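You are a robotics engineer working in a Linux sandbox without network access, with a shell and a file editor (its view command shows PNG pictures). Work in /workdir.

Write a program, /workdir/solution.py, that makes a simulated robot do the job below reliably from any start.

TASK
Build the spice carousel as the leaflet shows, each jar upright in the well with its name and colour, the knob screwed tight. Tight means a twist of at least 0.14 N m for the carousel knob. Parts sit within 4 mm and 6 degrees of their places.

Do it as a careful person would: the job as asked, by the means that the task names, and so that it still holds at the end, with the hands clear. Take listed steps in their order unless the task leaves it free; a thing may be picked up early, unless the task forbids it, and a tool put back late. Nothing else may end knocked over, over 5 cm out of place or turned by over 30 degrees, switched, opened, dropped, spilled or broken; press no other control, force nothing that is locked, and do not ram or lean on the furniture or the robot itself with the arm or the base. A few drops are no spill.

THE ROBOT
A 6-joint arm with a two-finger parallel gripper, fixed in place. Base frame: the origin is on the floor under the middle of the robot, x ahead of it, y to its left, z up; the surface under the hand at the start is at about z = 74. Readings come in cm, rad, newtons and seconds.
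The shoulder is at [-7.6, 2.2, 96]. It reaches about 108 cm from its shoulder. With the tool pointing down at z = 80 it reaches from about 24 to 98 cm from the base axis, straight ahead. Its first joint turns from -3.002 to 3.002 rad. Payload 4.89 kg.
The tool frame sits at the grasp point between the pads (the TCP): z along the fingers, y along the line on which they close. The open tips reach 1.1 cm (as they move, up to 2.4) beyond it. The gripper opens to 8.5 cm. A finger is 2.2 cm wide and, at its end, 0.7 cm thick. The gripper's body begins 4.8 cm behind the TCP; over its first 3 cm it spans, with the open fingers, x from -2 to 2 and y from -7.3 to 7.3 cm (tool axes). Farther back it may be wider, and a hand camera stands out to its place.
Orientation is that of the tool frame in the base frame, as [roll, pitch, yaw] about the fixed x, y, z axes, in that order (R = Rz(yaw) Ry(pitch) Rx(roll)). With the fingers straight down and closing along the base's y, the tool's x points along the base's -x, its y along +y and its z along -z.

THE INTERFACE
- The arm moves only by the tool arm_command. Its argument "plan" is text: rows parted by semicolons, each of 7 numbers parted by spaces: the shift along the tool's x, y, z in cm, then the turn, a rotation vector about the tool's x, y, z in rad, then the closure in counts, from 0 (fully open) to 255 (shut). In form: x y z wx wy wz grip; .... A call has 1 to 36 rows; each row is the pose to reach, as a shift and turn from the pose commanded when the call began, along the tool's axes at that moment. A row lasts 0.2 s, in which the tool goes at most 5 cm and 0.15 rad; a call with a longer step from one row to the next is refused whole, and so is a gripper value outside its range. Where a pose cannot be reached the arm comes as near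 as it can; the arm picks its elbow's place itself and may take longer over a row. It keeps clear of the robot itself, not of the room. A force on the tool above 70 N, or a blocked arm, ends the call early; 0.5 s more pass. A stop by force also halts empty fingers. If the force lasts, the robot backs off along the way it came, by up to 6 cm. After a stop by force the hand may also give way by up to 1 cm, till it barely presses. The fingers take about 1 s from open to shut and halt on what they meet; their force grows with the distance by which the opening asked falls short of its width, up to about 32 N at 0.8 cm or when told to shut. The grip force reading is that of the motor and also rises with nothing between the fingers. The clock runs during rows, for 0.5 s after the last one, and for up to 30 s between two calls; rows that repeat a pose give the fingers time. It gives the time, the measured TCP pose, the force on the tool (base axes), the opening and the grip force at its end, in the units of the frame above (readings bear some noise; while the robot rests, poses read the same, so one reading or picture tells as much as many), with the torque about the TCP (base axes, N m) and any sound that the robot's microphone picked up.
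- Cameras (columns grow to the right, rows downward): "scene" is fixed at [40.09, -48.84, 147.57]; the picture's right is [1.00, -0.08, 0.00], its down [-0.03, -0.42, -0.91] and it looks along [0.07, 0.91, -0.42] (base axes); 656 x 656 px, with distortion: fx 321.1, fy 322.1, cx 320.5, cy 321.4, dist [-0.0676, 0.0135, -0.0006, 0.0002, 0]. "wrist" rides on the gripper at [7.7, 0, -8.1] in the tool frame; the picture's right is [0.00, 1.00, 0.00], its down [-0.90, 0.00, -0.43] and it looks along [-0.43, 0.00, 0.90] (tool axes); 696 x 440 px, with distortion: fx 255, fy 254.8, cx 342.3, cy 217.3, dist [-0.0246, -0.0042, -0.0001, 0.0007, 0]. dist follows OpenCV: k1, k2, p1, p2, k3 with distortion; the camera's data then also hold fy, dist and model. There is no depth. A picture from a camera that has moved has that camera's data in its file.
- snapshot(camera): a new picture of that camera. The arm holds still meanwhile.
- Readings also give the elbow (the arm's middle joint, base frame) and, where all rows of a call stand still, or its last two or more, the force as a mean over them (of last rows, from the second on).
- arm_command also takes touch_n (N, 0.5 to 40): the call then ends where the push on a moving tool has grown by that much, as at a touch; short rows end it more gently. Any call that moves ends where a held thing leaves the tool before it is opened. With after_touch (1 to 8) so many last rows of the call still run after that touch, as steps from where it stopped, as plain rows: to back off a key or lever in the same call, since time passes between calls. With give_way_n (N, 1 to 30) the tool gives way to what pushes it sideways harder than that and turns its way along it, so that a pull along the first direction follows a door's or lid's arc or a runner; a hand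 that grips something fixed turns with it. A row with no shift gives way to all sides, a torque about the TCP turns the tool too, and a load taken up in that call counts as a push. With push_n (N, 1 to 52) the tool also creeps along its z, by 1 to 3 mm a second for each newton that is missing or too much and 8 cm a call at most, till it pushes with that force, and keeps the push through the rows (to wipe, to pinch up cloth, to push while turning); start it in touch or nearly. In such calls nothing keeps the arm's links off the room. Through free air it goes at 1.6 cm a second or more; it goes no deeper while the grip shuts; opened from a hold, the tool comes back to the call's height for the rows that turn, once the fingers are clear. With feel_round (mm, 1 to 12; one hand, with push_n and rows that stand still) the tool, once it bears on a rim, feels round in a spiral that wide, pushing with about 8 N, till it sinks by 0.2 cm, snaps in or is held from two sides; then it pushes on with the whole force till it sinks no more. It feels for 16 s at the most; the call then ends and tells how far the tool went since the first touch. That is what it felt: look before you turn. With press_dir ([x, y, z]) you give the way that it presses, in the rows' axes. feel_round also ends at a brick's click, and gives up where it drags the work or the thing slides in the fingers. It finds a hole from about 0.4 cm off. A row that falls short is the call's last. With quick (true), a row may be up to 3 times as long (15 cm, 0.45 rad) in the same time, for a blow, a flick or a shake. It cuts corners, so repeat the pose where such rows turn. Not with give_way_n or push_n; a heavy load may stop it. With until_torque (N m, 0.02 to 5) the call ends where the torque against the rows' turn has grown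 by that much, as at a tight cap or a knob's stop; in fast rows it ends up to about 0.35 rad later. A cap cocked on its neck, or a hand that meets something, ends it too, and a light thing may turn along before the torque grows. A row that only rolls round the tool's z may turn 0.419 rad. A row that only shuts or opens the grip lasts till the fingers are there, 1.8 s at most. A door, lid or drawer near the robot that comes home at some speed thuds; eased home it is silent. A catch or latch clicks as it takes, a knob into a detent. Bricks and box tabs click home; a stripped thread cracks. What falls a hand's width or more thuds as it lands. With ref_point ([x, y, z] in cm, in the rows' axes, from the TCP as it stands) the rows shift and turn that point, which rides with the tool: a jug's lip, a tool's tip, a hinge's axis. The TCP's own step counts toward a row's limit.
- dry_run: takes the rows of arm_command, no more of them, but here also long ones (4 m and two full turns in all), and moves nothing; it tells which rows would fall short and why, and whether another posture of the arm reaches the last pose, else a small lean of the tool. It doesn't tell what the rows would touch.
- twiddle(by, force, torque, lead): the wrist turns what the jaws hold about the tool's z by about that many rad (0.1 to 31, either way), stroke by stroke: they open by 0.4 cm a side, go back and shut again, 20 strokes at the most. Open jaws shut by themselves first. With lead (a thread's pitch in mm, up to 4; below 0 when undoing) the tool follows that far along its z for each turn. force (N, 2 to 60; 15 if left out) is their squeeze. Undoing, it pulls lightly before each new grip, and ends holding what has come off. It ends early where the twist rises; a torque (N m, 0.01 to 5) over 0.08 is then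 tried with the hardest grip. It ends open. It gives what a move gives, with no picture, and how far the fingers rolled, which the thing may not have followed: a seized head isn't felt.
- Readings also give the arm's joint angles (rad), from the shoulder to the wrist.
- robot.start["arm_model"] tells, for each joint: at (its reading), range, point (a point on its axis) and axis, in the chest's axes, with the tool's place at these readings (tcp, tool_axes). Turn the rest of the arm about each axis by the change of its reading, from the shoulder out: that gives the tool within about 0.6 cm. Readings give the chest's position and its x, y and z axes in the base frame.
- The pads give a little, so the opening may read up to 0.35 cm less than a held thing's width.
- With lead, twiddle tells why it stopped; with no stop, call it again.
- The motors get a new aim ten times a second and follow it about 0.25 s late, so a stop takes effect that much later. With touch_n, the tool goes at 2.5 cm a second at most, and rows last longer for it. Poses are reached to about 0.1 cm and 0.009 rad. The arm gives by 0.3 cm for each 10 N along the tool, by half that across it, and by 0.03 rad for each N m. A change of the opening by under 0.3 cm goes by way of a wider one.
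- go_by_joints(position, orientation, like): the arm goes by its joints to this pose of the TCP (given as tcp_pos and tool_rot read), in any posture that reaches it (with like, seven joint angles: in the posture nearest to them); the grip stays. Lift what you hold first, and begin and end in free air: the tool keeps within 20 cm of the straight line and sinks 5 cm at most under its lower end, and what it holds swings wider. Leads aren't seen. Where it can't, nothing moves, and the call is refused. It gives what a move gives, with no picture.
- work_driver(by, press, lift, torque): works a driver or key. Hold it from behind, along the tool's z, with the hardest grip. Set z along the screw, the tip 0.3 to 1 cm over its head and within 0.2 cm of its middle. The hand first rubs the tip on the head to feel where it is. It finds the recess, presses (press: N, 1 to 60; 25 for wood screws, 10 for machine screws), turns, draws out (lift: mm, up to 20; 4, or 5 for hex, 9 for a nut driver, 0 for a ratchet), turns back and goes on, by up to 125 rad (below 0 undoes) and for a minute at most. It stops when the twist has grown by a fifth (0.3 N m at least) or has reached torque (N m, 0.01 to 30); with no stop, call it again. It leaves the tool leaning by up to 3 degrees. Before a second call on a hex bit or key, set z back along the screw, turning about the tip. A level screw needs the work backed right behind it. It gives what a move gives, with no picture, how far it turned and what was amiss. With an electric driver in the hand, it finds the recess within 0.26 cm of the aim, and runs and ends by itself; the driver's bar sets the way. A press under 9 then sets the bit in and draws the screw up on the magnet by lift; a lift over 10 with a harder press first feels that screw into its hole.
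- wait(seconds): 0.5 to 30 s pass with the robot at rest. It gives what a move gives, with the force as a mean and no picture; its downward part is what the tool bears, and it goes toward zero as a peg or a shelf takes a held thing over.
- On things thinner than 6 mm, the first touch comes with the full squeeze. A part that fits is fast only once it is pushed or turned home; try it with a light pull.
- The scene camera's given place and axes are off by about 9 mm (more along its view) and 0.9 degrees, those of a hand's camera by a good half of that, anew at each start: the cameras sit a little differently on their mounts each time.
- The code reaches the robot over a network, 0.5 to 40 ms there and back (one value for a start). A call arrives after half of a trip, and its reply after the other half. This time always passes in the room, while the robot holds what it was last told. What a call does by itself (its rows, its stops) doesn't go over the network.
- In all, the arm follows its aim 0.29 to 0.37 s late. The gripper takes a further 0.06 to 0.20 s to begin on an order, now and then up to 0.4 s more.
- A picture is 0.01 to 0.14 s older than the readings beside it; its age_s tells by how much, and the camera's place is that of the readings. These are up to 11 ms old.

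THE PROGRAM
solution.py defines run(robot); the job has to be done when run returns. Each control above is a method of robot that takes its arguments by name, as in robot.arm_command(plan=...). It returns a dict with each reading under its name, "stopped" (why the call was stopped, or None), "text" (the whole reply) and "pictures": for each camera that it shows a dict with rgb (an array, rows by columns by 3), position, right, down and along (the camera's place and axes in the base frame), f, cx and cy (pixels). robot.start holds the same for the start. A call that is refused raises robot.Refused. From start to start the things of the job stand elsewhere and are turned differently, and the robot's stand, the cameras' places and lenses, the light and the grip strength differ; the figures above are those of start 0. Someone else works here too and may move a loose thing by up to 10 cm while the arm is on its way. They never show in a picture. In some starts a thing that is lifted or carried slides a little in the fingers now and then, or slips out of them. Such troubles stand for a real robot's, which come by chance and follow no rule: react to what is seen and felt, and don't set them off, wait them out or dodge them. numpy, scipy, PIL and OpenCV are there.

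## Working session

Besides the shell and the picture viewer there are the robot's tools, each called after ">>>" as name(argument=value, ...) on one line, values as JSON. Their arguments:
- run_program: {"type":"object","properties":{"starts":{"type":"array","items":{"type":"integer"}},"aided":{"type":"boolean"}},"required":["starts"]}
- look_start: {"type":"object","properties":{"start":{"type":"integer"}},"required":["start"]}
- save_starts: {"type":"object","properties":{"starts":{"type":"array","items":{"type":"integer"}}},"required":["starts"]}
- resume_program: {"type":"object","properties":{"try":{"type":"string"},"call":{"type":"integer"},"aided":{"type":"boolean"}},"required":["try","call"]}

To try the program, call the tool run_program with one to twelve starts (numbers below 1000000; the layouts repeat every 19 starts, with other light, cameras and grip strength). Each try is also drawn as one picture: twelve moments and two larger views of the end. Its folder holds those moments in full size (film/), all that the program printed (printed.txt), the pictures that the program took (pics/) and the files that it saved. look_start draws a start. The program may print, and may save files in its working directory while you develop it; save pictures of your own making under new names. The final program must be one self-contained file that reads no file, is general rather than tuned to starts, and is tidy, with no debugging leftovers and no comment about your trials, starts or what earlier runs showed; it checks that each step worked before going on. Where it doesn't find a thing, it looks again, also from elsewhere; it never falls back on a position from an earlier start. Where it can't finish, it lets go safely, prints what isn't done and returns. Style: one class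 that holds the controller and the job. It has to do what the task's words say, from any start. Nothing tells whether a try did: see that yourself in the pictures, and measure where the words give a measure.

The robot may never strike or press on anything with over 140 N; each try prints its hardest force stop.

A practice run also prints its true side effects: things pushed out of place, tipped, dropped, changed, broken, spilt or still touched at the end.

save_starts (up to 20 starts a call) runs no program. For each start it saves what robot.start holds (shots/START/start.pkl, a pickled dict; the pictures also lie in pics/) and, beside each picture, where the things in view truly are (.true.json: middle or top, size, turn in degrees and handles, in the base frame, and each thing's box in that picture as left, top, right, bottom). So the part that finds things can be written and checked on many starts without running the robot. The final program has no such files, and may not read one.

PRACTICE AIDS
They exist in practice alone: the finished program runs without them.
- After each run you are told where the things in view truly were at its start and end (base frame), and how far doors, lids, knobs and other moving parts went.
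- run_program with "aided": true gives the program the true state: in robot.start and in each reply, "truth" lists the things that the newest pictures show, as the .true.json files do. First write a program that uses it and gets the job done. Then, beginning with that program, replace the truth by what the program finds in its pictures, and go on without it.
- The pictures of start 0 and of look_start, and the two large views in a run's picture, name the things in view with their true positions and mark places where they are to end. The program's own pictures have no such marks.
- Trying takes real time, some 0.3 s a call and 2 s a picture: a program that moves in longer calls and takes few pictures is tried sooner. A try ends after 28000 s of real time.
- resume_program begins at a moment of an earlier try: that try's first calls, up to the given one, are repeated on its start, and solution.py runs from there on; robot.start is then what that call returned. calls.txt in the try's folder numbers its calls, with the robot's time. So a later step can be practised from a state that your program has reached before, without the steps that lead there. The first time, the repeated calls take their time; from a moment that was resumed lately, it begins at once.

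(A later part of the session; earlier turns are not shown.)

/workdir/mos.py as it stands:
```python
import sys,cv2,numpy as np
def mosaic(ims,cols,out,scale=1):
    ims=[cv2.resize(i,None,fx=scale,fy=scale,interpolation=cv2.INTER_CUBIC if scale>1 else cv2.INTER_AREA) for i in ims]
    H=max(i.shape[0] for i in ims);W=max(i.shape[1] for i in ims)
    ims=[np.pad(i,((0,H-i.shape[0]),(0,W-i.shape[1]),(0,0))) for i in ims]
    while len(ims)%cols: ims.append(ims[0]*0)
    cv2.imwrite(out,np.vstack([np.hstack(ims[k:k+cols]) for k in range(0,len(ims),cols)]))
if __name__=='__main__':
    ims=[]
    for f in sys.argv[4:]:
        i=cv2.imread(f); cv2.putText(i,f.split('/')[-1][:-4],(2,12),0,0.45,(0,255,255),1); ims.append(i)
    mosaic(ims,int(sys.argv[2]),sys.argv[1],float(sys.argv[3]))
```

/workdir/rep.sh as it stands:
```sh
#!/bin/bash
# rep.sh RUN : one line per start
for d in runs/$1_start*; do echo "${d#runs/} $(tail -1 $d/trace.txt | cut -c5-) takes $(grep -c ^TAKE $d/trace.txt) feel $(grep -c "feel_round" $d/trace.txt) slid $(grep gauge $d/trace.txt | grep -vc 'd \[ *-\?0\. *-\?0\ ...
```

>>> run_program(starts=[108,109,110,111,112,113,114,115])

```text
start 108: the program ran to its end; ended at 1007 s after 458 calls; force stops 0; side effects: none; picture: runs/023_start108/film.png
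truly, at the start (base frame, cm): carousel foot middle [51.0, 47.0, 85.3], turned 0.0 degrees; brass bearing middle [39.3, 31.9, 76.0], turned -3.0 degrees; spacer tube middle [50.6, 35.1, 78.8], turned 85.0 degrees; thyme jar middle [71.8, 47.8, 78.9], turned 129.0 degrees; sage jar middle [81.0, 26.4, 78.9], turned 136.0 degrees; mint jar middle [75.2, 40.6, 78.9], turned 23.0 degrees; rosemary jar middle [65.5, 33.0, 78.9], turned 7.0 degrees; garlic jar middle [59.7, 25.5, 78.9], turned 169.0 degrees; pepper jar middle [58.1, 58.8, 78.9], turned 28.0 degrees; walnut tier middle [27.5, 34.8, 77.4], turned 0.0 degrees; paprika jar middle [63.3, 51.8, 78.9], turned 107.0 degrees; cumin jar middle [87.1, 55.2, 77.3], turned -22.0 degrees; turmeric jar middle [66.7, 26.0, 78.9], turned 6.0 degrees; cloves jar middle [83.1, 44.2, 78.9], turned -155.0 degrees; sumac jar middle [75.6, 58.1, 78.9], turned -59.0 degrees; juniper jar middle [45.2, 60.6, 78.9], turned 81.0 degrees
truly, at the end (base frame, cm): carousel foot middle [51.1, 46.9, 85.3], turned 0.0 degrees; spacer tube middle [51.1, 46.9, 86.2], turned 91.0 degrees; thyme jar middle [56.0, 49.6, 82.5], turned 160.0 degrees; mint jar middle [46.3, 49.7, 82.5], turned -37.0 degrees; rosemary jar middle [46.3, 44.0, 82.5], turned 17.0 degrees; garlic jar middle [51.2, 41.1, 82.5], turned -139.0 degrees; pepper jar middle [56.2, 43.9, 82.5], turned -133.0 degrees; walnut tier middle [51.1, 46.9, 80.6], turned 0.0 degrees; paprika jar middle [56.0, 49.8, 93.7], turned 109.0 degrees; cumin jar middle [51.1, 52.6, 93.7], turned -53.0 degrees; turmeric jar middle [46.2, 49.6, 93.7], turned 126.0 degrees; cloves jar middle [46.3, 43.9, 93.7], turned -75.0 degrees; sumac jar middle [51.1, 41.2, 93.7], turned -81.0 degrees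; juniper jar middle [56.1, 44.1, 93.7], turned 31.0 degrees; bamboo tier middle [51.1, 46.9, 91.8], turned 1.0 degrees; carousel knob middle [51.1, 46.9, 97.3], turned 138.0 degrees
The carousel is built and its knob is tight.

start 109: the program ran to its end; ended at 851 s after 406 calls; force stops 0; side effects: none; picture: runs/023_start109/film.png
truly, at the start (base frame, cm): carousel foot middle [51.0, 47.0, 85.3], turned 0.0 degrees; brass bearing middle [43.1, 59.8, 76.0], turned -36.0 degrees; spacer tube middle [56.9, 35.8, 78.8], turned 164.0 degrees; thyme jar middle [57.5, 26.3, 78.9], turned 176.0 degrees; sage jar middle [62.9, 39.3, 78.9], turned -157.0 degrees; mint jar middle [83.8, 39.8, 78.9], turned 138.0 degrees; rosemary jar middle [80.1, 26.2, 78.9], turned -167.0 degrees; garlic jar middle [49.9, 58.3, 78.9], turned -95.0 degrees; pepper jar middle [64.2, 25.9, 78.9], turned 22.0 degrees; walnut tier middle [27.5, 34.8, 77.4], turned 0.0 degrees; paprika jar middle [74.8, 46.0, 78.9], turned 178.0 degrees; cumin jar middle [83.4, 54.7, 78.9], turned -123.0 degrees; turmeric jar middle [79.7, 33.0, 78.9], turned -7.0 degrees; cloves jar middle [59.2, 57.7, 78.9], turned 76.0 degrees; sumac jar middle [71.4, 38.9, 78.9], turned 90.0 degrees; juniper jar middle [76.1, 59.3, 78.9], turned 19.0 degrees
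truly, at the end (base frame, cm): carousel foot middle [51.1, 47.0, 85.3], turned 0.0 degrees; spacer tube middle [51.1, 46.9, 86.2], turned -179.0 degrees; thyme jar middle [56.0, 49.7, 82.5], turned 75.0 degrees; sage jar middle [51.2, 52.5, 82.5], turned -69.0 degrees; mint jar middle [46.3, 49.8, 82.5], turned 67.0 degrees; rosemary jar middle [46.1, 44.2, 82.5], turned -149.0 degrees; garlic jar middle [51.0, 41.1, 82.5], turned 35.0 degrees; pepper jar middle [56.1, 44.0, 82.5], turned -158.0 degrees; walnut tier middle [51.1, 46.9, 80.6], turned -1.0 degrees; paprika jar middle [55.9, 49.9, 93.7], turned 150.0 degrees; cumin jar middle [51.0, 52.6, 93.7], turned 178.0 degrees; turmeric jar middle [46.1, 49.6, 93.7], turned 93.0 degrees; cloves jar middle [46.3, 43.9, 93.7], turned 148.0 degrees; sumac jar middle [51.2, 41.1, 93.7], turned 132.0 degrees; juniper jar middle [56.0, 44.1, 93.7], turned 51.0 degrees; bamboo tier middle [51.0, 46.9, 91.8], turned 1.0 degrees
The carousel is built and its knob is tight.

start 110: the program ran to its end; ended at 867 s after 409 calls; force stops 0; side effects: none; picture: runs/023_start110/film.png
truly, at the start (base frame, cm): carousel foot middle [56.0, 47.0, 85.3], turned 0.0 degrees; brass bearing middle [44.3, 37.3, 76.0], turned 114.0 degrees; spacer tube middle [86.5, 34.9, 78.8], turned -134.0 degrees; thyme jar middle [78.8, 47.2, 78.9], turned -156.0 degrees; sage jar middle [88.0, 49.2, 78.9], turned 65.0 degrees; mint jar middle [63.3, 33.7, 78.9], turned 51.0 degrees; rosemary jar middle [87.0, 25.5, 78.9], turned 39.0 degrees; garlic jar middle [69.9, 35.7, 78.9], turned -106.0 degrees; pepper jar middle [76.9, 27.3, 78.9], turned 96.0 degrees; walnut tier middle [32.5, 34.8, 77.4], turned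 0.0 degrees; paprika jar middle [55.3, 29.0, 78.9], turned 94.0 degrees; cumin jar middle [88.0, 57.7, 78.9], turned -56.0 degrees; turmeric jar middle [62.5, 26.3, 78.9], turned -47.0 degrees; cloves jar middle [88.5, 41.3, 78.9], turned -153.0 degrees; sumac jar middle [55.1, 58.8, 78.9], turned 150.0 degrees; juniper jar middle [77.6, 56.1, 78.9], turned -7.0 degrees
truly, at the end (base frame, cm): sage jar middle [56.1, 52.7, 82.5], turned -46.0 degrees; mint jar middle [51.1, 50.0, 82.5], turned 9.0 degrees; rosemary jar middle [51.1, 44.2, 82.5], turned 98.0 degrees; walnut tier middle [56.0, 46.9, 80.6], turned -1.0 degrees; paprika jar middle [60.9, 50.0, 93.7], turned 145.0 degrees; cumin jar middle [55.9, 52.5, 93.7], turned 55.0 degrees; turmeric jar middle [51.0, 49.8, 93.7], turned 51.0 degrees; cloves jar middle [51.2, 44.0, 93.7], turned -62.0 degrees; sumac jar middle [56.2, 41.3, 93.7], turned -90.0 degrees; juniper jar middle [61.1, 44.3, 93.7], turned 15.0 degrees; bamboo tier middle [56.0, 46.9, 91.8], turned 1.0 degrees; carousel knob middle [56.0, 47.0, 97.3], turned 167.0 degrees; large beech board middle [56.0, 44.5, 74.7], turned 0.0 degrees
The carousel is built and its knob is tight.

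start 111: the program ran to its end; ended at 1226 s after 685 calls; force stops 0; side effects: none; picture: runs/023_start111/film.png
truly, at the start (base frame, cm): carousel foot middle [53.3, 25.0, 85.3], turned -131.0 degrees; brass bearing middle [56.7, 43.0, 76.0], turned 73.0 degrees; spacer tube middle [42.4, 29.8, 78.8], turned 152.0 degrees; thyme jar middle [78.6, 8.6, 78.9], turned 49.0 degrees; sage jar middle [76.3, 15.6, 78.9], turned 63.0 degrees; mint jar middle [73.3, 23.2, 78.9], turned -149.0 degrees; rosemary jar middle [72.1, 43.0, 78.9], turned -147.0 degrees; garlic jar middle [58.8, 12.9, 78.9], turned -156.0 degrees; pepper jar middle [79.7, 31.3, 78.9], turned 51.0 degrees; walnut tier middle [37.0, 40.5, 77.4], turned -45.0 degrees; paprika jar middle [91.9, 12.8, 78.8], turned -111.0 degrees; cumin jar middle [100.9, 16.7, 76.0], turned 53.0 degrees; turmeric jar middle [70.4, -2.2, 78.9], turned -50.0 degrees; cloves jar middle [63.1, 2.5, 78.9], turned -67.0 degrees; sumac jar middle [67.0, 17.5, 78.9], turned 75.0 degrees; juniper jar middle [86.3, 27.3, 78.9], turned 36.0 degrees
truly, at the end (base frame, cm): carousel foot middle [53.3, 25.0, 85.3], turned -131.0 degrees; sage jar middle [57.3, 29.2, 82.5], turned 37.0 degrees; mint jar middle [51.9, 30.6, 82.5], turned -79.0 degrees; rosemary jar middle [47.9, 26.4, 82.5], turned 155.0 degrees; garlic jar middle [49.4, 21.0, 82.5], turned 164.0 degrees; walnut tier middle [53.3, 25.0, 80.6], turned -44.0 degrees; paprika jar middle [59.1, 24.1, 93.5], turned -49.0 degrees; cumin jar middle [57.1, 29.5, 93.6], turned 5.0 degrees; turmeric jar middle [52.8, 57.8, 78.9], turned 95.0 degrees; cloves jar middle [63.1, 2.6, 78.9], turned -67.0 degrees; sumac jar middle [67.0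, 17.5, 78.9], turned 75.0 degrees; juniper jar middle [86.3, 27.3, 78.9], turned 36.0 degrees; bamboo tier middle [53.3, 25.1, 91.8], turned -40.0 degrees; carousel knob middle [74.3, 4.7, 78.6], turned 30.0 degrees; short oak bar middle [60.1, 62.9, 75.1], turned -45.0 degrees; long oak bar middle [63.6, 66.5, 75.1], turned -45.0 degrees
Setback: something is in the way of the fingers.
Setback: something is in the way of the fingers.
Setback: something is in the way of the fingers.
Setback: something is in the way of the fingers.
Setback: stopped in row 7: the force on the tool changed by as much as was asked; the commanded pose now lies on the row's line, as far along as the tool got.
Setback: something is under the turmeric.
Setback: something is under the turmeric.
Setback: something is under the turmeric.
Setback: something is under the turmeric.
Setback: something is under the turmeric.
Setback: something is under the turmeric.
Setback: something is under the turmeric.
Setback: something is under the turmeric.
Setback: something is under the turmeric.
Setback: something is under the turmeric.
Setback: something is under the turmeric.
Setback: something is under the turmeric.
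Setback: something is under the turmeric.
Setback: something is under the turmeric.
Stopped: something is under the turmeric. Not fitted: sumac, juniper, turmeric, cloves, knob.

start 112: the program ran to its end; ended at 954 s after 455 calls; force stops 0; side effects: none; picture: runs/023_start112/film.png
truly, at the start (base frame, cm): carousel foot middle [60.6, -20.4, 85.3], turned 145.0 degrees; brass bearing middle [36.5, -14.0, 76.0], turned -61.0 degrees; spacer tube middle [45.1, -43.7, 78.8], turned 14.0 degrees; thyme jar middle [42.7, -26.9, 78.9], turned 168.0 degrees; sage jar middle [73.2, -48.6, 78.9], turned 11.0 degrees; mint jar middle [86.5, -60.5, 76.0], turned 150.0 degrees; rosemary jar middle [46.3, -38.4, 78.9], turned -107.0 degrees; garlic jar middle [66.1, -35.5, 78.9], turned -90.0 degrees; pepper jar middle [35.8, -40.2, 78.9], turned 156.0 degrees; walnut tier middle [44.8, 2.5, 77.4], turned -90.0 degrees; paprika jar middle [55.8, -37.3, 78.9], turned 74.0 degrees; cumin jar middle [65.5, -51.7, 78.9], turned -26.0 degrees; turmeric jar middle [40.5, -53.0, 78.9], turned 116.0 degrees; cloves jar middle [49.7, -51.4, 78.9], turned -118.0 degrees; sumac jar middle [66.7, -43.7, 78.9], turned 1.0 degrees; juniper jar middle [73.3, -33.9, 78.9], turned -14.0 degrees
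truly, at the end (base frame, cm): thyme jar middle [63.5, -25.2, 82.5], turned -133.0 degrees; garlic jar middle [55.0, -20.2, 82.5], turned -1.0 degrees; pepper jar middle [57.7, -25.1, 82.5], turned 116.0 degrees; walnut tier middle [60.6, -20.3, 80.6], turned -90.0 degrees; paprika jar middle [63.4, -25.3, 93.7], turned 125.0 degrees; cumin jar middle [66.1, -20.4, 93.7], turned -56.0 degrees; turmeric jar middle [63.5, -15.5, 93.7], turned -176.0 degrees; cloves jar middle [57.7, -15.5, 93.7], turned -118.0 degrees; sumac jar middle [54.8, -20.3, 93.7], turned -66.0 degrees; juniper jar middle [57.7, -25.3, 93.7], turned -103.0 degrees; bamboo tier middle [60.5, -20.4, 91.8], turned -90.0 degrees; carousel knob middle [60.6, -20.4, 97.3], turned -82.0 degrees; large beech board middle [54.5, -21.0, 74.7], turned -90.0 degrees
The carousel is built and its knob is tight.

start 113: the program ran to its end; ended at 906 s after 410 calls; force stops 0; side effects: none; picture: runs/023_start113/film.png
truly, at the start (base frame, cm): carousel foot middle [51.0, 52.0, 85.3], turned 0.0 degrees; brass bearing middle [65.1, 31.8, 76.0], turned -73.0 degrees; spacer tube middle [45.0, 33.2, 78.8], turned 159.0 degrees; thyme jar middle [43.8, 40.8, 78.9], turned -41.0 degrees; sage jar middle [78.7, 51.9, 78.9], turned 121.0 degrees; mint jar middle [74.1, 37.2, 78.9], turned 114.0 degrees; rosemary jar middle [63.5, 48.3, 78.9], turned -142.0 degrees; garlic jar middle [72.8, 60.0, 78.9], turned 67.0 degrees; pepper jar middle [51.2, 30.5, 78.9], turned -168.0 degrees; walnut tier middle [27.5, 39.8, 77.4], turned 0.0 degrees; paprika jar middle [53.7, 64.0, 78.9], turned -138.0 degrees; cumin jar middle [79.7, 61.1, 78.9], turned 0.0 degrees; turmeric jar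 middle [85.7, 65.0, 78.9], turned -3.0 degrees; cloves jar middle [77.0, 30.4, 78.9], turned 81.0 degrees; sumac jar middle [62.8, 55.8, 78.9], turned 39.0 degrees; juniper jar middle [70.6, 67.9, 78.9], turned -127.0 degrees
truly, at the end (base frame, cm): carousel foot middle [51.0, 52.0, 85.3], turned 0.0 degrees; spacer tube middle [51.0, 51.9, 86.2], turned 168.0 degrees; thyme jar middle [56.0, 54.9, 82.5], turned 59.0 degrees; sage jar middle [51.0, 57.6, 82.5], turned 92.0 degrees; mint jar middle [46.0, 54.7, 82.5], turned 24.0 degrees; rosemary jar middle [46.2, 49.1, 82.5], turned 158.0 degrees; garlic jar middle [51.1, 46.3, 82.5], turned 148.0 degrees; pepper jar middle [56.0, 49.2, 82.5], turned -178.0 degrees; walnut tier middle [51.0, 51.9, 80.6], turned 1.0 degrees; paprika jar middle [55.9, 54.7, 93.7], turned -169.0 degrees; cumin jar middle [51.1, 57.7, 93.7], turned 91.0 degrees; turmeric jar middle [46.1, 54.8, 93.7], turned -45.0 degrees; cloves jar middle [46.1, 49.0, 93.7], turned 169.0 degrees; sumac jar middle [51.0, 46.3, 93.7], turned -112.0 degrees; juniper jar middle [55.9, 49.1, 93.7], turned -107.0 degrees; bamboo tier middle [51.0, 51.9, 91.8], turned 0.0 degrees
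The carousel is built and its knob is tight.

start 114: the program ran to its end; ended at 917 s after 446 calls; force stops 0; side effects: none; picture: runs/023_start114/film.png
truly, at the start (base frame, cm): carousel foot middle [41.0, 57.0, 85.3], turned 0.0 degrees; brass bearing middle [29.4, 38.1, 76.0], turned 119.0 degrees; spacer tube middle [68.6, 52.4, 78.8], turned 137.0 degrees; thyme jar middle [51.2, 72.1, 78.9], turned -23.0 degrees; sage jar middle [72.6, 36.7, 78.9], turned -86.0 degrees; mint jar middle [73.9, 51.8, 78.9], turned -173.0 degrees; rosemary jar middle [29.6, 49.9, 78.9], turned -93.0 degrees; garlic jar middle [64.1, 62.3, 78.9], turned 29.0 degrees; pepper jar middle [63.2, 36.6, 78.9], turned 5.0 degrees; walnut tier middle [17.5, 44.8, 77.4], turned 0.0 degrees; paprika jar middle [30.5, 68.2, 78.9], turned 16.0 degrees; cumin jar middle [72.3, 70.9, 78.9], turned -70.0 degrees; turmeric jar middle [47.7, 44.1, 78.9], turned -60.0 degrees; cloves jar middle [56.1, 37.9, 78.9], turned -143.0 degrees; sumac jar middle [71.2, 62.3, 78.9], turned -165.0 degrees; juniper jar middle [65.6, 72.5, 78.9], turned 158.0 degrees
truly, at the end (base frame, cm): carousel foot middle [41.0, 57.0, 85.3], turned 0.0 degrees; thyme jar middle [45.9, 59.8, 82.5], turned -33.0 degrees; rosemary jar middle [35.9, 54.1, 82.5], turned -53.0 degrees; garlic jar middle [40.8, 51.2, 82.5], turned 78.0 degrees; pepper jar middle [45.8, 54.0, 82.5], turned -35.0 degrees; walnut tier middle [40.9, 56.9, 80.6], turned 0.0 degrees; paprika jar middle [45.8, 59.7, 93.7], turned 28.0 degrees; cumin jar middle [41.0, 62.6, 93.7], turned -130.0 degrees; turmeric jar middle [36.1, 59.7, 93.7], turned -130.0 degrees; cloves jar middle [36.0, 54.1, 93.7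], turned -52.0 degrees; sumac jar middle [41.0, 51.3, 93.7], turned 143.0 degrees; juniper jar middle [45.9, 54.1, 93.7], turned -152.0 degrees; bamboo tier middle [41.0, 56.9, 91.8], turned 0.0 degrees; carousel knob middle [41.0, 57.0, 97.3], turned -61.0 degrees; large beech board middle [41.0, 54.5, 74.7], turned 0.0 degrees
Setback: the sumac is not in the hand.
The carousel is built and its knob is tight.

start 115: the program ran to its end; ended at 1055 s after 496 calls; force stops 0; side effects: none; picture: runs/023_start115/film.png
truly, at the start (base frame, cm): carousel foot middle [46.1, 51.5, 85.3], turned 0.0 degrees; brass bearing middle [60.1, 39.8, 76.0], turned -86.0 degrees; spacer tube middle [39.8, 40.5, 78.8], turned -35.0 degrees; thyme jar middle [49.7, 63.5, 78.9], turned -132.0 degrees; sage jar middle [76.1, 29.8, 78.9], turned -152.0 degrees; mint jar middle [74.7, 44.9, 78.9], turned -7.0 degrees; rosemary jar middle [60.7, 33.2, 78.9], turned -101.0 degrees; garlic jar middle [85.3, 68.1, 76.0], turned 91.0 degrees; pepper jar middle [39.1, 62.5, 78.9], turned -108.0 degrees; walnut tier middle [22.5, 39.5, 77.4], turned 0.0 degrees; paprika jar middle [68.0, 38.6, 78.9], turned -22.0 degrees; cumin jar middle [59.0, 67.5, 78.9], turned 18.0 degrees; turmeric jar middle [67.6, 53.3, 78.9], turned -104.0 degrees; cloves jar middle [59.8, 48.7, 78.9], turned -173.0 degrees; sumac jar middle [68.0, 30.8, 78.9], turned -147.0 degrees; juniper jar middle [73.3, 61.4, 78.9], turned -78.0 degrees
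truly, at the end (base frame, cm): paprika jar middle [51.0, 54.2, 93.7], turned -43.0 degrees; cumin jar middle [46.2, 57.1, 93.7], turned 96.0 degrees; turmeric jar middle [41.1, 54.4, 93.7], turned -165.0 degrees; cloves jar middle [40.9, 48.6, 93.7], turned 136.0 degrees; sumac jar middle [45.9, 45.7, 93.7], turned -97.0 degrees; juniper jar middle [50.9, 48.5, 93.7], turned -44.0 degrees; bamboo tier middle [46.0, 51.4, 91.8], turned -1.0 degrees; carousel knob middle [46.0, 51.5, 97.3], turned 95.0 degrees; large beech board middle [46.0, 49.0, 74.7], turned 0.0 degrees
The carousel is built and its knob is tight.
```

```bash
cd /workdir && ./rep.sh 023 | head -14; grep -n "^TAKE\|^FIND\|^TROUBLE" runs/023_start111/trace.txt | cut -c1-260 | sed -n 1,50p
```

```text
023_start108 real 1201 cpu 104 MB 375 takes 19 feel 0 slid 5
023_start109 real 946 cpu 53 MB 344 takes 17 feel 0 slid 1
023_start110 real 956 cpu 53 MB 355 takes 17 feel 0 slid 6
023_start111 real 1402 cpu 177 MB 367 takes 19 feel 0 slid 11
     cumin #281  something is in the way of the fingers
     cumin #300  something is in the way of the fingers
     cumin #319  something is in the way of the fingers
     cumin #338  something is in the way of the fingers
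     turmeric #436  the force on the tool changed by as much as 
     turmeric #453  something is under the turmeric
     turmeric #470  something is under the turmeric
     turmeric #487  something is under the turmeric
     turmeric #504  something is under the turmeric
     turmeric #521  something is under the turmeric
61:FIND [('foot', 0.93, [53.4, 25.1, 85.2], 1.0), ('bearing', 0.89, [56.7, 43.0, 76.0], 1.0), ('spacer', 0.85, [42.5, 29.9, 78.8], 1.0), ('knob', 0.88, [74.3, 4.7, 78.6], 1.0), ('walnut tier', 0.91, [37.0, 40.6, 77.3], 1.0), ('bamboo tier', 0.91, [50.7, 54.3, 
82:FIND [('cumin', 0.76, [101.0, 16.8, 75.9], -0.02)] missing []
83:TAKE bearing cost 3.1 lean 40 tilt 40 goal [53.36 25.06 77.08] [0. 0. 1.]  span 3.4
113:TAKE walnut tier cost 2.3 lean 40 tilt 40 goal [53.37 25.11 78.49] [0. 0. 1.]  span 2.8
142:TAKE sage cost 0.3 lean 0 tilt 0 goal [57.4  29.11 78.94] [0. 0. 1.]  span 4.0
171:TAKE thyme cost 0.3 lean 8 tilt 8 goal [58.89 23.69 78.89] [0.01 0.01 1.  ]  span 4.0
200:TAKE mint cost 0.4 lean 0 tilt 0 goal [51.9  30.67 78.91] [0.01 0.   1.  ]  span 4.0
229:TAKE pepper cost 0.3 lean 8 tilt 8 goal [54.69 19.57 78.93] [0.02 0.   1.  ]  span 4.0
258:TAKE rosemary cost 0.3 lean 8 tilt 8 goal [47.82 26.63 79.11] [0.04 0.01 1.  ]  span 4.0
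287:TAKE garlic cost 1.3 lean 8 tilt 8 goal [49.34 21.03 78.89] [-0.01  0.    1.  ]  span 4.0
316:TAKE spacer cost 1.3 lean 8 tilt 8 goal [53.37 25.11 82.69] [0. 0. 1.]  span 2.4
345:TAKE bamboo tier cost 0.2 lean 0 tilt 0 goal [53.37 25.11 89.69] [0. 0. 1.]  span 2.8
374:TAKE cumin cost 7.0 lean 96 tilt 13 goal [79.73 20.18 77.3 ] [-0. -1.  0.] STOPOVER span 4.0
387:TROUBLE something is in the way of the fingers
399:FIND [] missing []
406:TAKE cumin cost 7.0 lean 96 tilt 13 goal [51.03 59.43 77.3 ] [ 0.71 -0.71  0.  ] STOPOVER span 4.0
419:TROUBLE something is in the way of the fingers
431:FIND [] missing []
438:TAKE cumin cost 8.0 lean 96 tilt 13 goal [51.03 59.43 77.3 ] [ 0.71 -0.71  0.  ] STOPOVER span 4.0
451:TROUBLE something is in the way of the fingers
463:FIND [] missing []
470:TAKE cumin cost 8.1 lean 96 tilt 13 goal [74.08 32.78 77.3 ] [0. 1. 0.] STOPOVER span 4.0
483:TROUBLE something is in the way of the fingers
495:FIND [] missing []
502:TAKE cumin cost 8.5 lean 120 tilt 30 goal [51.03 59.43 77.3 ] [ 0.71 -0.71  0.  ] STOPOVER span 4.0
529:TAKE cumin cost 3.3 lean 48 tilt 42 goal [36.6  46.99 75.3 ] [0. 0. 1.] STOPOVER span 4.0
556:TAKE cumin cost 0.0 lean 0 tilt 0 goal [57.47 29.19 90.11] [0. 0. 1.]  span 4.0
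585:TAKE paprika cost 0.1 lean 0 tilt 0 goal [58.91 23.56 90.15] [0.01 0.01 1.  ]  span 4.0
614:TAKE turmeric cost 0.2 lean 0 tilt 0 goal [51.7  30.56 90.2 ] [ 0.04 -0.    1.  ]  span 4.0
631:TROUBLE stopped in row 7: the force on the tool changed by as much as was asked; the commanded pose now lies on the row's line, as far along as the tool got
643:FIND [] missing []
658:TROUBLE something is under the turmeric
670:FIND [] missing []
685:TROUBLE something is under the turmeric
697:FIND [] missing []
712:TROUBLE something is under the turmeric
724:FIND [] missing []
739:TROUBLE something is under the turmeric
751:FIND [] missing []
766:TROUBLE something is under the turmeric
778:FIND [] missing []
793:TROUBLE something is under the turmeric
805:FIND [] missing []
820:TROUBLE something is under the turmeric
832:FIND [] missing []
847:TROUBLE something is under the turmeric
859:FIND [] missing []
874:TROUBLE something is under the turmeric
886:FIND [] missing []
901:TROUBLE something is under the turmeric
```

View /workdir/runs/023_start111/film.png

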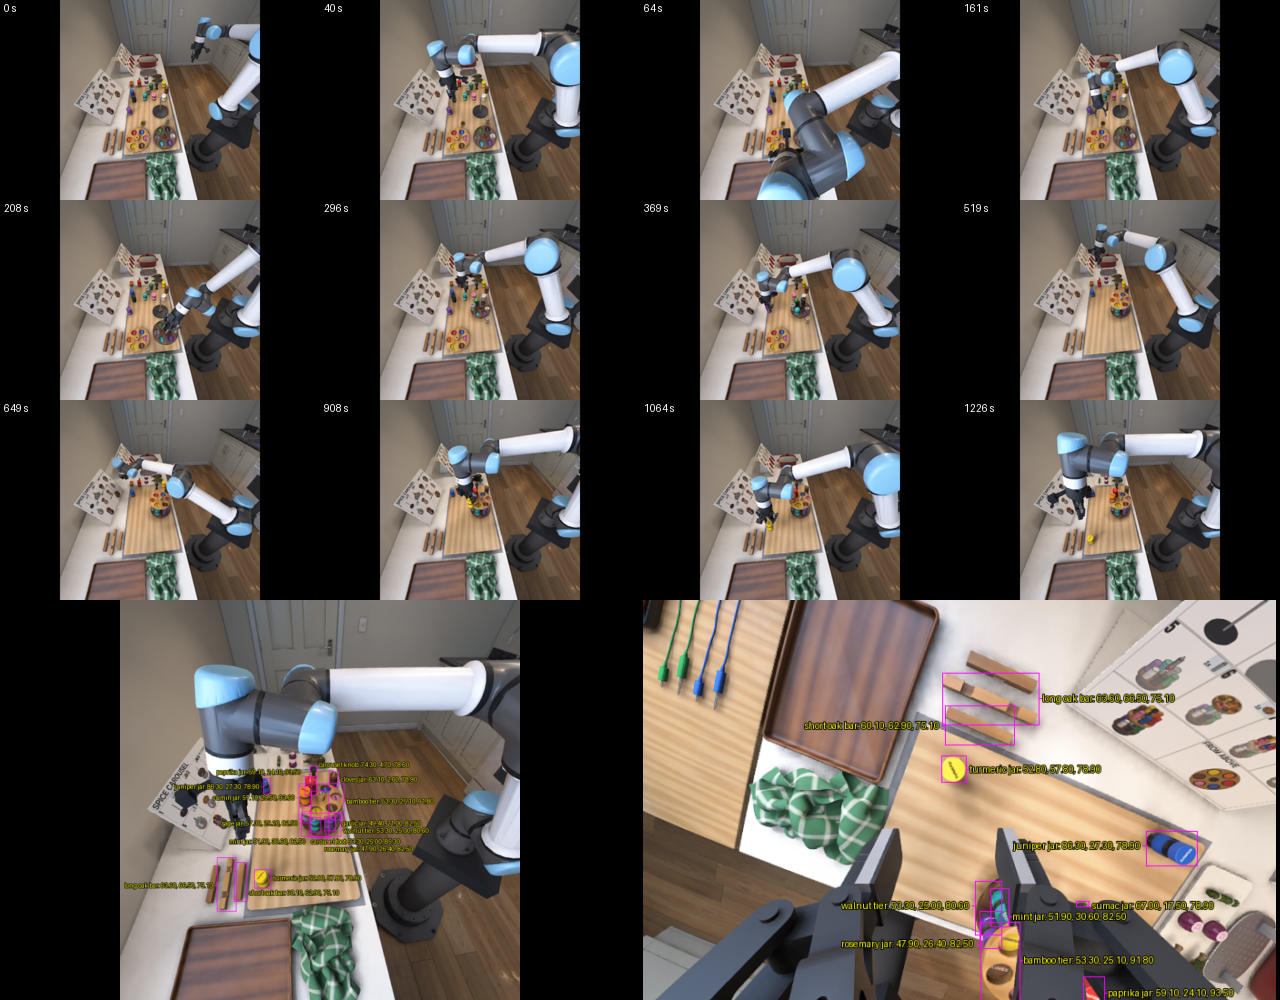

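```bash
cd /workdir && sed -n '614,632p;643,659p;671,686p' runs/023_start111/trace.txt | sed 's/  */ /g' | cut -c1-170; echo; sed -n '374,387p;406,419p;470,483p;502,516p' runs/023_start111/trace.txt | sed 's/  */ /g' | cut -c1-150
```

```text
TAKE turmeric cost 0.2 lean 0 tilt 0 goal [51.7 30.56 90.2 ] [ 0.04 -0. 1. ] span 4.0
 #426 arm_ 8 t 788.6 [70.44, -2.04, 89.96] F [-0.3, -0.6, -0.4] w 5.89 off [0.09 0.04 0.12] 0.1
 #427 snap 140
 follow True turmeric a0.89 m0.46 at [70.38 -2.12 78.99] tilt 0.0
 follow True turmeric a0.89 m0.46 at [70.38 -2.12 79. ] tilt 0.0
 #428 arm_ 6 {'touch_n': 6} t 792.4 [70.43, -2.22, 84.32] F [-0.5, -1.1, -0.3] w 5.89 off [ 0.05 -0.1 -0.03] 0.1
 #429 snap 141
 follow True turmeric a0.89 m0.50 at [70.38 -2.11 79. ] tilt 0.0
 follow True turmeric a0.90 m0.95 at [70.38 -2.12 79.01] tilt 0.0
 #430 arm_ 8 {'touch_n': 4} t 794.6 [70.35, -2.09, 81.33] F [-0.1, -0.7, -0.6] w 5.89 off [-0.03 0.03 -0.03] 0.1
 #431 arm_ 4 t 796.7 [70.35, -2.09, 81.33] F [-0.3, 0.1, 0.3] w 3.99 off [-0.02 0.02 -0.02] 0.1
 #432 arm_ 6 {'touch_n': 12} t 798.5 [70.37, -2.15, 84.34] F [-1.1, 0.0, -0.3] w 3.99 off [ 0. -0.05 -0.01] 0.1
 #433 arm_ 4 t 799.9 [70.3, -2.07, 89.85] F [0.1, -0.1, -0.7] w 3.99 off [-0.07 0.03 0. ] 0.1
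 #434 snap 142
 gauge turmeric a0.67 m0.29 at [70.37 -2.73 87.07] tilt 3.8 d [0.39 0.08 0.48] [3.82 0.14 0.13]
 #435 arm_ 24 t 805.6 [51.28, 31.19, 105.03] F [0.9, 0.0, -2.0] w 3.94 off [-0.03 0.08 -0.06] 0.2
 #436 arm_ 7 {'touch_n': 6} t 809.0 [51.32, 30.96, 99.02] F [1.4, -2.1, -1.1] w 3.94 stopped in row 7: TOUCH off [ 0.04 -0.09 0.63] 0.3
TROUBLE stopped in row 7: the force on the tool changed by as much as was asked; the commanded pose now lies on the row's line, as far along as the tool got
 #437 arm_ 1 {'touch_n': 15} t 809.9 [51.31, 30.97, 99.03] F [1.1, -3.1, -1.9] w 3.94 off [-0.01 0.01 0.01] 0.1
FIND [] missing []
 follow True bamboo tier a0.89 m2.45 at [53.33 25.16 91.9 ] tilt 1.9 yaw -40.8
 follow False bamboo tier a0.20 m2.71 at [47.54 26.25 91.8 ] tilt 0.0 yaw -39.0
 follow False bamboo tier a0.26 m2.77 at [51.36 30.58 91.8 ] tilt 0.0 yaw -39.0
 follow True juniper a0.85 m2.21 at [86.35 27.3 78.91] tilt 0.0
 follow True sumac a0.83 m0.96 at [66.98 17.55 78.97] tilt 0.0
 follow True cloves a0.84 m0.58 at [63.1 2.57 78.93] tilt 0.0
 #448 snap 148
 gauge turmeric a0.73 m0.29 at [55.68 42.09 98.53] tilt 19.7 d [-0.03 -0.01 0.22] [0.25 0.03 0.02]
 #449 arm_ 17 t 834.8 [81.9, 15.61, 90.4] F [-0.4, 0.2, -2.0] w 3.94 off [-0. 0. 0.03] 0.3
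 #450 arm_ 7 {'touch_n': 6} t 838.1 [81.87, 15.67, 83.73] F [-0.9, 0.0, 2.4] w 3.94 off [-0.02 0.05 0.06] 0.3
 #451 snap 149
 gauge turmeric a0.73 m0.31 at [81.31 15.3 80.27] tilt 1.6 d [-0.12 -0.02 0.53] [-1.38 0.22 -0.08]
 #452 arm_ 7 {'touch_n': 6} t 840.2 [81.69, 15.45, 84.15] F [0.4, -0.2, -0.4] w 3.94 off [-0. -0.01 -0.08] 0.3
 #453 arm_ 6 {'touch_n': 5} t 841.8 [81.71, 15.47, 83.72] F [0.1, -1.1, -0.9] w 3.94 stopped in row 5: TOUCH off [0.02 0.01 0.79] 0.2
TROUBLE something is under the turmeric
 #454 arm_ 1 {'touch_n': 15} t 842.7 [81.71, 15.47, 83.72] F [-0.1, -0.2, 0.6] w 3.94 off [0. 0. 0.] 0.0
 follow True bamboo tier a0.88 m2.48 at [53.35 25.17 91.84] tilt 1.8 yaw -40.5
 follow False bamboo tier a0.20 m2.71 at [47.54 26.25 91.8 ] tilt 0.0 yaw -39.0
 follow False bamboo tier a0.26 m2.79 at [51.36 30.58 91.8 ] tilt 0.0 yaw -39.0
 follow True juniper a0.86 m2.20 at [86.36 27.34 78.89] tilt 0.0
 follow True sumac a0.82 m0.96 at [67.01 17.55 78.95] tilt 0.0
 follow True cloves a0.84 m0.58 at [63.11 2.57 78.93] tilt 0.0
 #465 snap 155
 gauge turmeric a0.75 m0.31 at [55.65 42. 97.84] tilt 21.3 d [ 0. -0. 0.] [ 0. -0. 0.]
 #466 arm_ 9 t 866.6 [74.54, 36.68, 90.99] F [-0.4, 0.0, -1.3] w 3.94 off [-0.05 -0.06 0.06] 0.2
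 #467 arm_ 7 {'touch_n': 6} t 869.9 [74.54, 36.76, 84.21] F [0.2, 0.3, -1.9] w 3.94 off [-0.02 -0. -0.02] 0.2
 #468 snap 156
 gauge turmeric a0.68 m0.31 at [74.13 36.39 80.69] tilt 0.1 d [0. 0. 0.] [0. 0. 0.]
 #469 arm_ 1 {'touch_n': 6} t 870.8 [74.53, 36.76, 84.23] F [0.1, -0.7, -0.4] w 3.94 off [-0.03 -0. -0. ] 0.2
 #470 arm_ 6 {'touch_n': 5} t 872.4 [74.55, 36.81, 83.74] F [0.1, -0.3, -0.1] w 3.94 stopped in row 5: TOUCH off [-0. 0.05 0.81] 0.2
TROUBLE something is under the turmeric
 #471 arm_ 1 {'touch_n': 15} t 873.2 [74.55, 36.81, 83.74] F [1.1, -0.4, 0.3] w 3.94 off [0. 0. 0.] 0.0

TAKE cumin cost 7.0 lean 96 tilt 13 goal [79.73 20.18 77.3 ] [-0. -1. 0.] STOPOVER span 4.0
 #274 arm_ 13 t 500.6 [100.3, 16.16, 86.54] F [0.0, 0.3, -0.5] w 5.13 off [-0.03 0.03 -0.19] 0.1
 #275 snap 92
 follow True cumin a0.81 m0.49 at [100.97 16.77 75.95] tilt 90.8
 follow True cumin a0.81 m0.49 at [100.97 16.77 75.95] tilt 90.7
 #276 arm_ 7 {'touch_n': 6} t 504.0 [100.38, 16.23, 79.73] F [0.0, 0.6, 0.1] w 5.13 off [-0.03 0.03 -0.13] 0.2
 #277 snap 93
 follow True cumin a0.89 m0.45 at [101.04 16.75 75.98] tilt 90.3
 follow True cumin a0.84 m0.95 at [100.95 16.8 76.06] tilt 90.5
 #278 arm_ 7 {'touch_n': 4} t 506.0 [100.69, 16.64, 77.89] F [-0.8, -0.3, 0.1] w 5.13 stopped in row 7: TOUCH off [-0.05 -0.06 0.8 ] 0.5
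 #279 arm_ 1 t 506.9 [100.61, 16.58, 78.11] F [0.2, 0.5, -0.2] w 5.13 off [-0.08 -0.06 0.02] 0.1
 #280 arm_ 4 t 508.5 [100.66, 16.64, 78.1] F [-0.6, -1.4, 0.4] w 4.48 off [-0.01 0.02 0. ] 0.6
 #281 arm_ 7 {'touch_n': 4} t 510.0 [100.64, 16.64, 77.95] F [0.1, -0.3, 0.9] w 4.43 stopped in row 5: TOUCH off [-0.1 -0.06 0.86] 0.3
TROUBLE something is in the way of the fingers
TAKE cumin cost 7.0 lean 96 tilt 13 goal [51.03 59.43 77.3 ] [ 0.71 -0.71 0. ] STOPOVER span 4.0
 #293 arm_ 5 t 535.3 [100.35, 15.99, 86.84] F [-0.7, -0.2, 0.8] w 5.17 off [ 0.06 -0.13 0.1 ] 0.3
 #294 snap 99
 follow True cumin a0.81 m0.49 at [100.94 16.75 75.98] tilt 91.1
 follow True cumin a0.81 m0.49 at [100.94 16.75 75.98] tilt 91.0
 #295 arm_ 7 {'touch_n': 6} t 538.7 [100.32, 16.23, 79.86] F [-0.7, -0.7, 0.1] w 5.17 off [-0.06 0.05 -0.03] 0.3
 #296 snap 100
 follow True cumin a0.83 m0.56 at [100.96 16.76 76.04] tilt 90.6
 follow True cumin a0.82 m1.05 at [100.97 16.74 76.06] tilt 90.5
 #297 arm_ 8 {'touch_n': 4} t 540.9 [100.63, 16.51, 77.93] F [-0.2, -0.3, -0.1] w 5.17 stopped in row 8: TOUCH off [-0.13 -0.13 0.84] 0.3
 #298 arm_ 1 t 541.7 [100.67, 16.52, 78.16] F [-0.1, -0.1, -0.3] w 5.17 off [0.04 0.01 0.03] 0.1
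 #299 arm_ 4 t 543.6 [100.68, 16.51, 78.05] F [-0.3, 0.1, -0.6] w 4.47 off [ 0.04 -0. -0.09] 0.0
 #300 arm_ 7 {'touch_n': 4} t 545.0 [100.75, 16.6, 77.92] F [0.7, 0.9, 0.5] w 4.43 stopped in row 5: TOUCH off [-0.01 -0.04 0.83] 0.3
TROUBLE something is in the way of the fingers
TAKE cumin cost 8.1 lean 96 tilt 13 goal [74.08 32.78 77.3 ] [0. 1. 0.] STOPOVER span 4.0
 #331 arm_ 25 t 612.7 [100.32, 16.15, 86.69] F [0.0, -0.2, 0.6] w 5.15 off [ 0.02 0.01 -0.04] 0.2
 #332 snap 113
 follow True cumin a0.80 m0.49 at [100.95 16.77 75.97] tilt 90.7
 follow True cumin a0.80 m0.49 at [100.95 16.77 75.97] tilt 90.7
 #333 arm_ 7 {'touch_n': 6} t 616.1 [100.43, 16.14, 79.86] F [0.0, 0.4, 0.3] w 5.15 off [ 0.04 -0.06 -0.02] 0.3
 #334 snap 114
 follow True cumin a0.89 m0.45 at [101.02 16.74 76. ] tilt 90.3
 follow True cumin a0.83 m0.95 at [100.93 16.8 76.07] tilt 90.5
 #335 arm_ 8 {'touch_n': 4} t 618.3 [100.62, 16.54, 77.91] F [-0.6, -0.2, 1.0] w 5.15 stopped in row 8: TOUCH off [-0.11 -0.15 0.81] 0.2
 #336 arm_ 1 t 619.1 [100.65, 16.56, 78.12] F [-0.1, -0.2, -0.5] w 5.15 off [0.03 0.02 0.01] 0.1
 #337 arm_ 4 t 621.0 [100.65, 16.56, 78.12] F [0.5, 0.1, 1.0] w 4.48 off [0.02 0.01 0.01] 0.1
 #338 arm_ 7 {'touch_n': 4} t 622.4 [100.61, 16.57, 77.97] F [0.7, -0.4, 0.6] w 4.48 stopped in row 5: TOUCH off [-0.12 -0.12 0.87] 0.2
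TROUBLE something is in the way of the fingers
TAKE cumin cost 8.5 lean 120 tilt 30 goal [51.03 59.43 77.3 ] [ 0.71 -0.71 0. ] STOPOVER span 4.0
 #350 arm_ 5 t 649.4 [98.7, 19.41, 87.4] F [0.1, 0.1, -0.1] w 5.16 off [-0.05 -0.06 0.09] 0.2
 #351 snap 120
 follow True cumin a0.74 m0.49 at [100.91 16.77 75.97] tilt 91.0
 follow True cumin a0.74 m0.49 at [100.91 16.77 75.98] tilt 90.9
 #352 arm_ 7 {'touch_n': 6} t 652.8 [98.67, 19.38, 80.42] F [-0.1, 1.1, -0.3] w 5.16 off [-0.04 -0.03 -0.03] 0.1
 #353 snap 121
 follow True cumin a0.84 m0.47 at [100.93 16.81 76.01] tilt 90.6
 follow True cumin a0.79 m0.96 at [100.92 16.79 76.01] tilt 90.6
 #354 arm_ 8 {'touch_n': 4} t 655.1 [98.45, 19.04, 77.56] F [-0.8, 0.2, -0.8] w 5.16 off [0.04 0. 0.01] 0.3
 #355 arm_ 4 t 656.9 [98.44, 19.04, 77.54] F [0.7, 0.3, 0.6] w 4.02 off [ 0.01 0. -0.01] 0.3
 #356 arm_ 6 {'touch_n': 12} t 658.7 [98.71, 19.39, 80.43] F [0.0, 1.0, -0.7] w 4.02 off [-0.02 -0.03 -0.04] 0.1
 #357 arm_ 5 t 660.3 [98.69, 19.52, 87.31] F [-0.7, -0.6, -0.8] w 4.02 off [-0.09 0.03 -0.03] 0.1
 #358 snap 122
 gauge cumin a0.89 m0.34 at [101.27 17.35 85.8 ] tilt 90.7 d [ 0. -0. 0.] [ 0. -0. 0.]
```

```bash
cd /workdir && cat ov.py; cat dv.py | head -40; python ov.py 023_start111 142 148 149 93
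```

```text
# usage: ov.py run i j k ... : overlays the believed parts (state at the NEXT snap if i has suffix n) on snaps
from off import *
def state(run,i,L=None):
    L=L or pickle.load(open(f'runs/{run}/log.pkl','rb'))
    c=SpiceCarousel(Record(start=pickle.load(open('shots/1/start.pkl','rb'))))
    e=L[i];c.mount,c.board,c.gain,c.grip=L[-1]['mount'],L[-1]['board'],L[-1]['gain'],e['grip'];c.L=L
    c.parts={n:Record(name=n,shape=c.shapes[KINDS[n]],pose=p) for n,(p,f) in e['parts'].items()};c.fitted=[n for n,(p,f) in e['parts'].items() if f]
    v=view(c,e);c.aim=c.tool;c.opening=c.width
    if e['held']: c.held=c.parts[e['held'].strip()];c.held.pose=c.tool@np.linalg.inv(c.grip)
    return c,v
def draw(c,v,parts=None):
    im=np.ascontiguousarray(v.rgb[...,::-1])
    for p in parts or c.parts.values():
        pt,px,n,w=(a[0] for a in c.outline(p.shape,p.pose[None],v));w=w*~c.hidden(pt,v,c.in_front_of(p,v))
        for q in px[w>.3]: cv2.circle(im,tuple((q*16).astype(int).tolist()),10,(0,255,0) if p is c.held else (255,0,255),-1,cv2.LINE_AA,4)
    return im
if __name__=='__main__':
    L=pickle.load(open(f'runs/{sys.argv[1]}/log.pkl','rb'))
    mosaic([cv2.putText(draw(*state(sys.argv[1],int(i),L)),i,(3,15),0,.5,(0,0,255),2) for i in sys.argv[2:]],2,'/tmp/m.png')
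import pickle,numpy as np,cv2,itertools,time
from types import SimpleNamespace as NS
from scipy.spatial.transform import Rotation as Rot
from scipy.optimize import least_squares
from mos import mosaic
np.set_printoptions(precision=3,suppress=True,linewidth=150)
def mk(s,c):
    R=Rot.from_matrix(np.array([c['right'],c['down'],c['along']]).T).as_matrix()
    return NS(rgb=c['rgb'],p0=c['position'],R0=R,p=c['position'],R=R,K=np.array([[c['f'],0,c['cx']],[0,c['fy'],c['cy']],[0,0,1]]),dist=c['dist'],s=s)
def proj(v,P):
    q=(P-v.p)@v.R;z=np.maximum(q[...,2],.1);x=np.clip(q[...,0]/z,-1.8,1.8);y=np.clip(q[...,1]/z,-1.2,1.2);k=v.dist;r=x*x+y*y;d=1+k[0]*r+k[1]*r*r
    return np.stack([v.K[0,0]*(x*d+2*k[2]*x*y+k[3]*(r+2*x*x))+v.K[0,2],v.K[1,1]*(y*d+k[2]*(r+2*y*y)+2*k[3]*x*y)+v.K[1,2]],-1)
def calib(V):
    sift=cv2.SIFT_create(contrastThreshold=0.02,enable_precise_upscale=True);F=[]
    for v in V:
        m=np.zeros((440,696),'u1');m[:245]=255
        k,d=sift.detectAndCompute(cv2.cvtColor(v.rgb,cv2.COLOR_RGB2GRAY),m)
        n=cv2.undistortPointsIter(np.array([x.pt for x in k])[:,None],v.K,v.dist,None,None,(3,30,1e-6))[:,0];n=np.c_[n,np.ones(len(n))]
        F.append((n/np.linalg.norm(n,axis=1)[:,None],d))
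    R0=np.array([v.R0 for v in V]);p0=np.array([v.p0 for v in V])
    def res(x,i,j,a,b):
        R=R0@Rot.from_rotvec(x[3:6]).as_matrix();p=p0+R0@x[:3]
        d=np.einsum('nij,nj->ni',R[i],a);e=np.einsum('nij,nj->ni',R[j],b);t=p[j]-p[i];n1=np.cross(t,d);n2=np.cross(t,e)
        return 255*(n1*e).sum(1)/np.sqrt((n1**2).sum(1)+(n2**2).sum(1))
    M=[]
    for i,j in itertools.combinations(range(len(V)),2):
        for a,b in cv2.BFMatcher().knnMatch(F[i][1],F[j][1],k=2):
            if a.distance<.65*b.distance: M.append((i,j,F[i][0][a.queryIdx],F[j][0][a.trainIdx]))
    M=[np.array(x) for x in zip(*M)];ok=abs(res(np.zeros(6),*M))<10;M=[m[ok] for m in M]
    r=least_squares(res,np.zeros(6),args=M,loss='soft_l1',f_scale=.5,x_scale='jac');r=least_squares(res,r.x,args=M,loss='cauchy',f_scale=.3,x_scale='jac')
    print(r.x,len(r.fun),np.median(abs(r.fun)))
    for v in V: v.R=v.R0@Rot.from_rotvec(r.x[3:]).as_matrix();v.p=v.p0+v.R0@r.x[:3]
```

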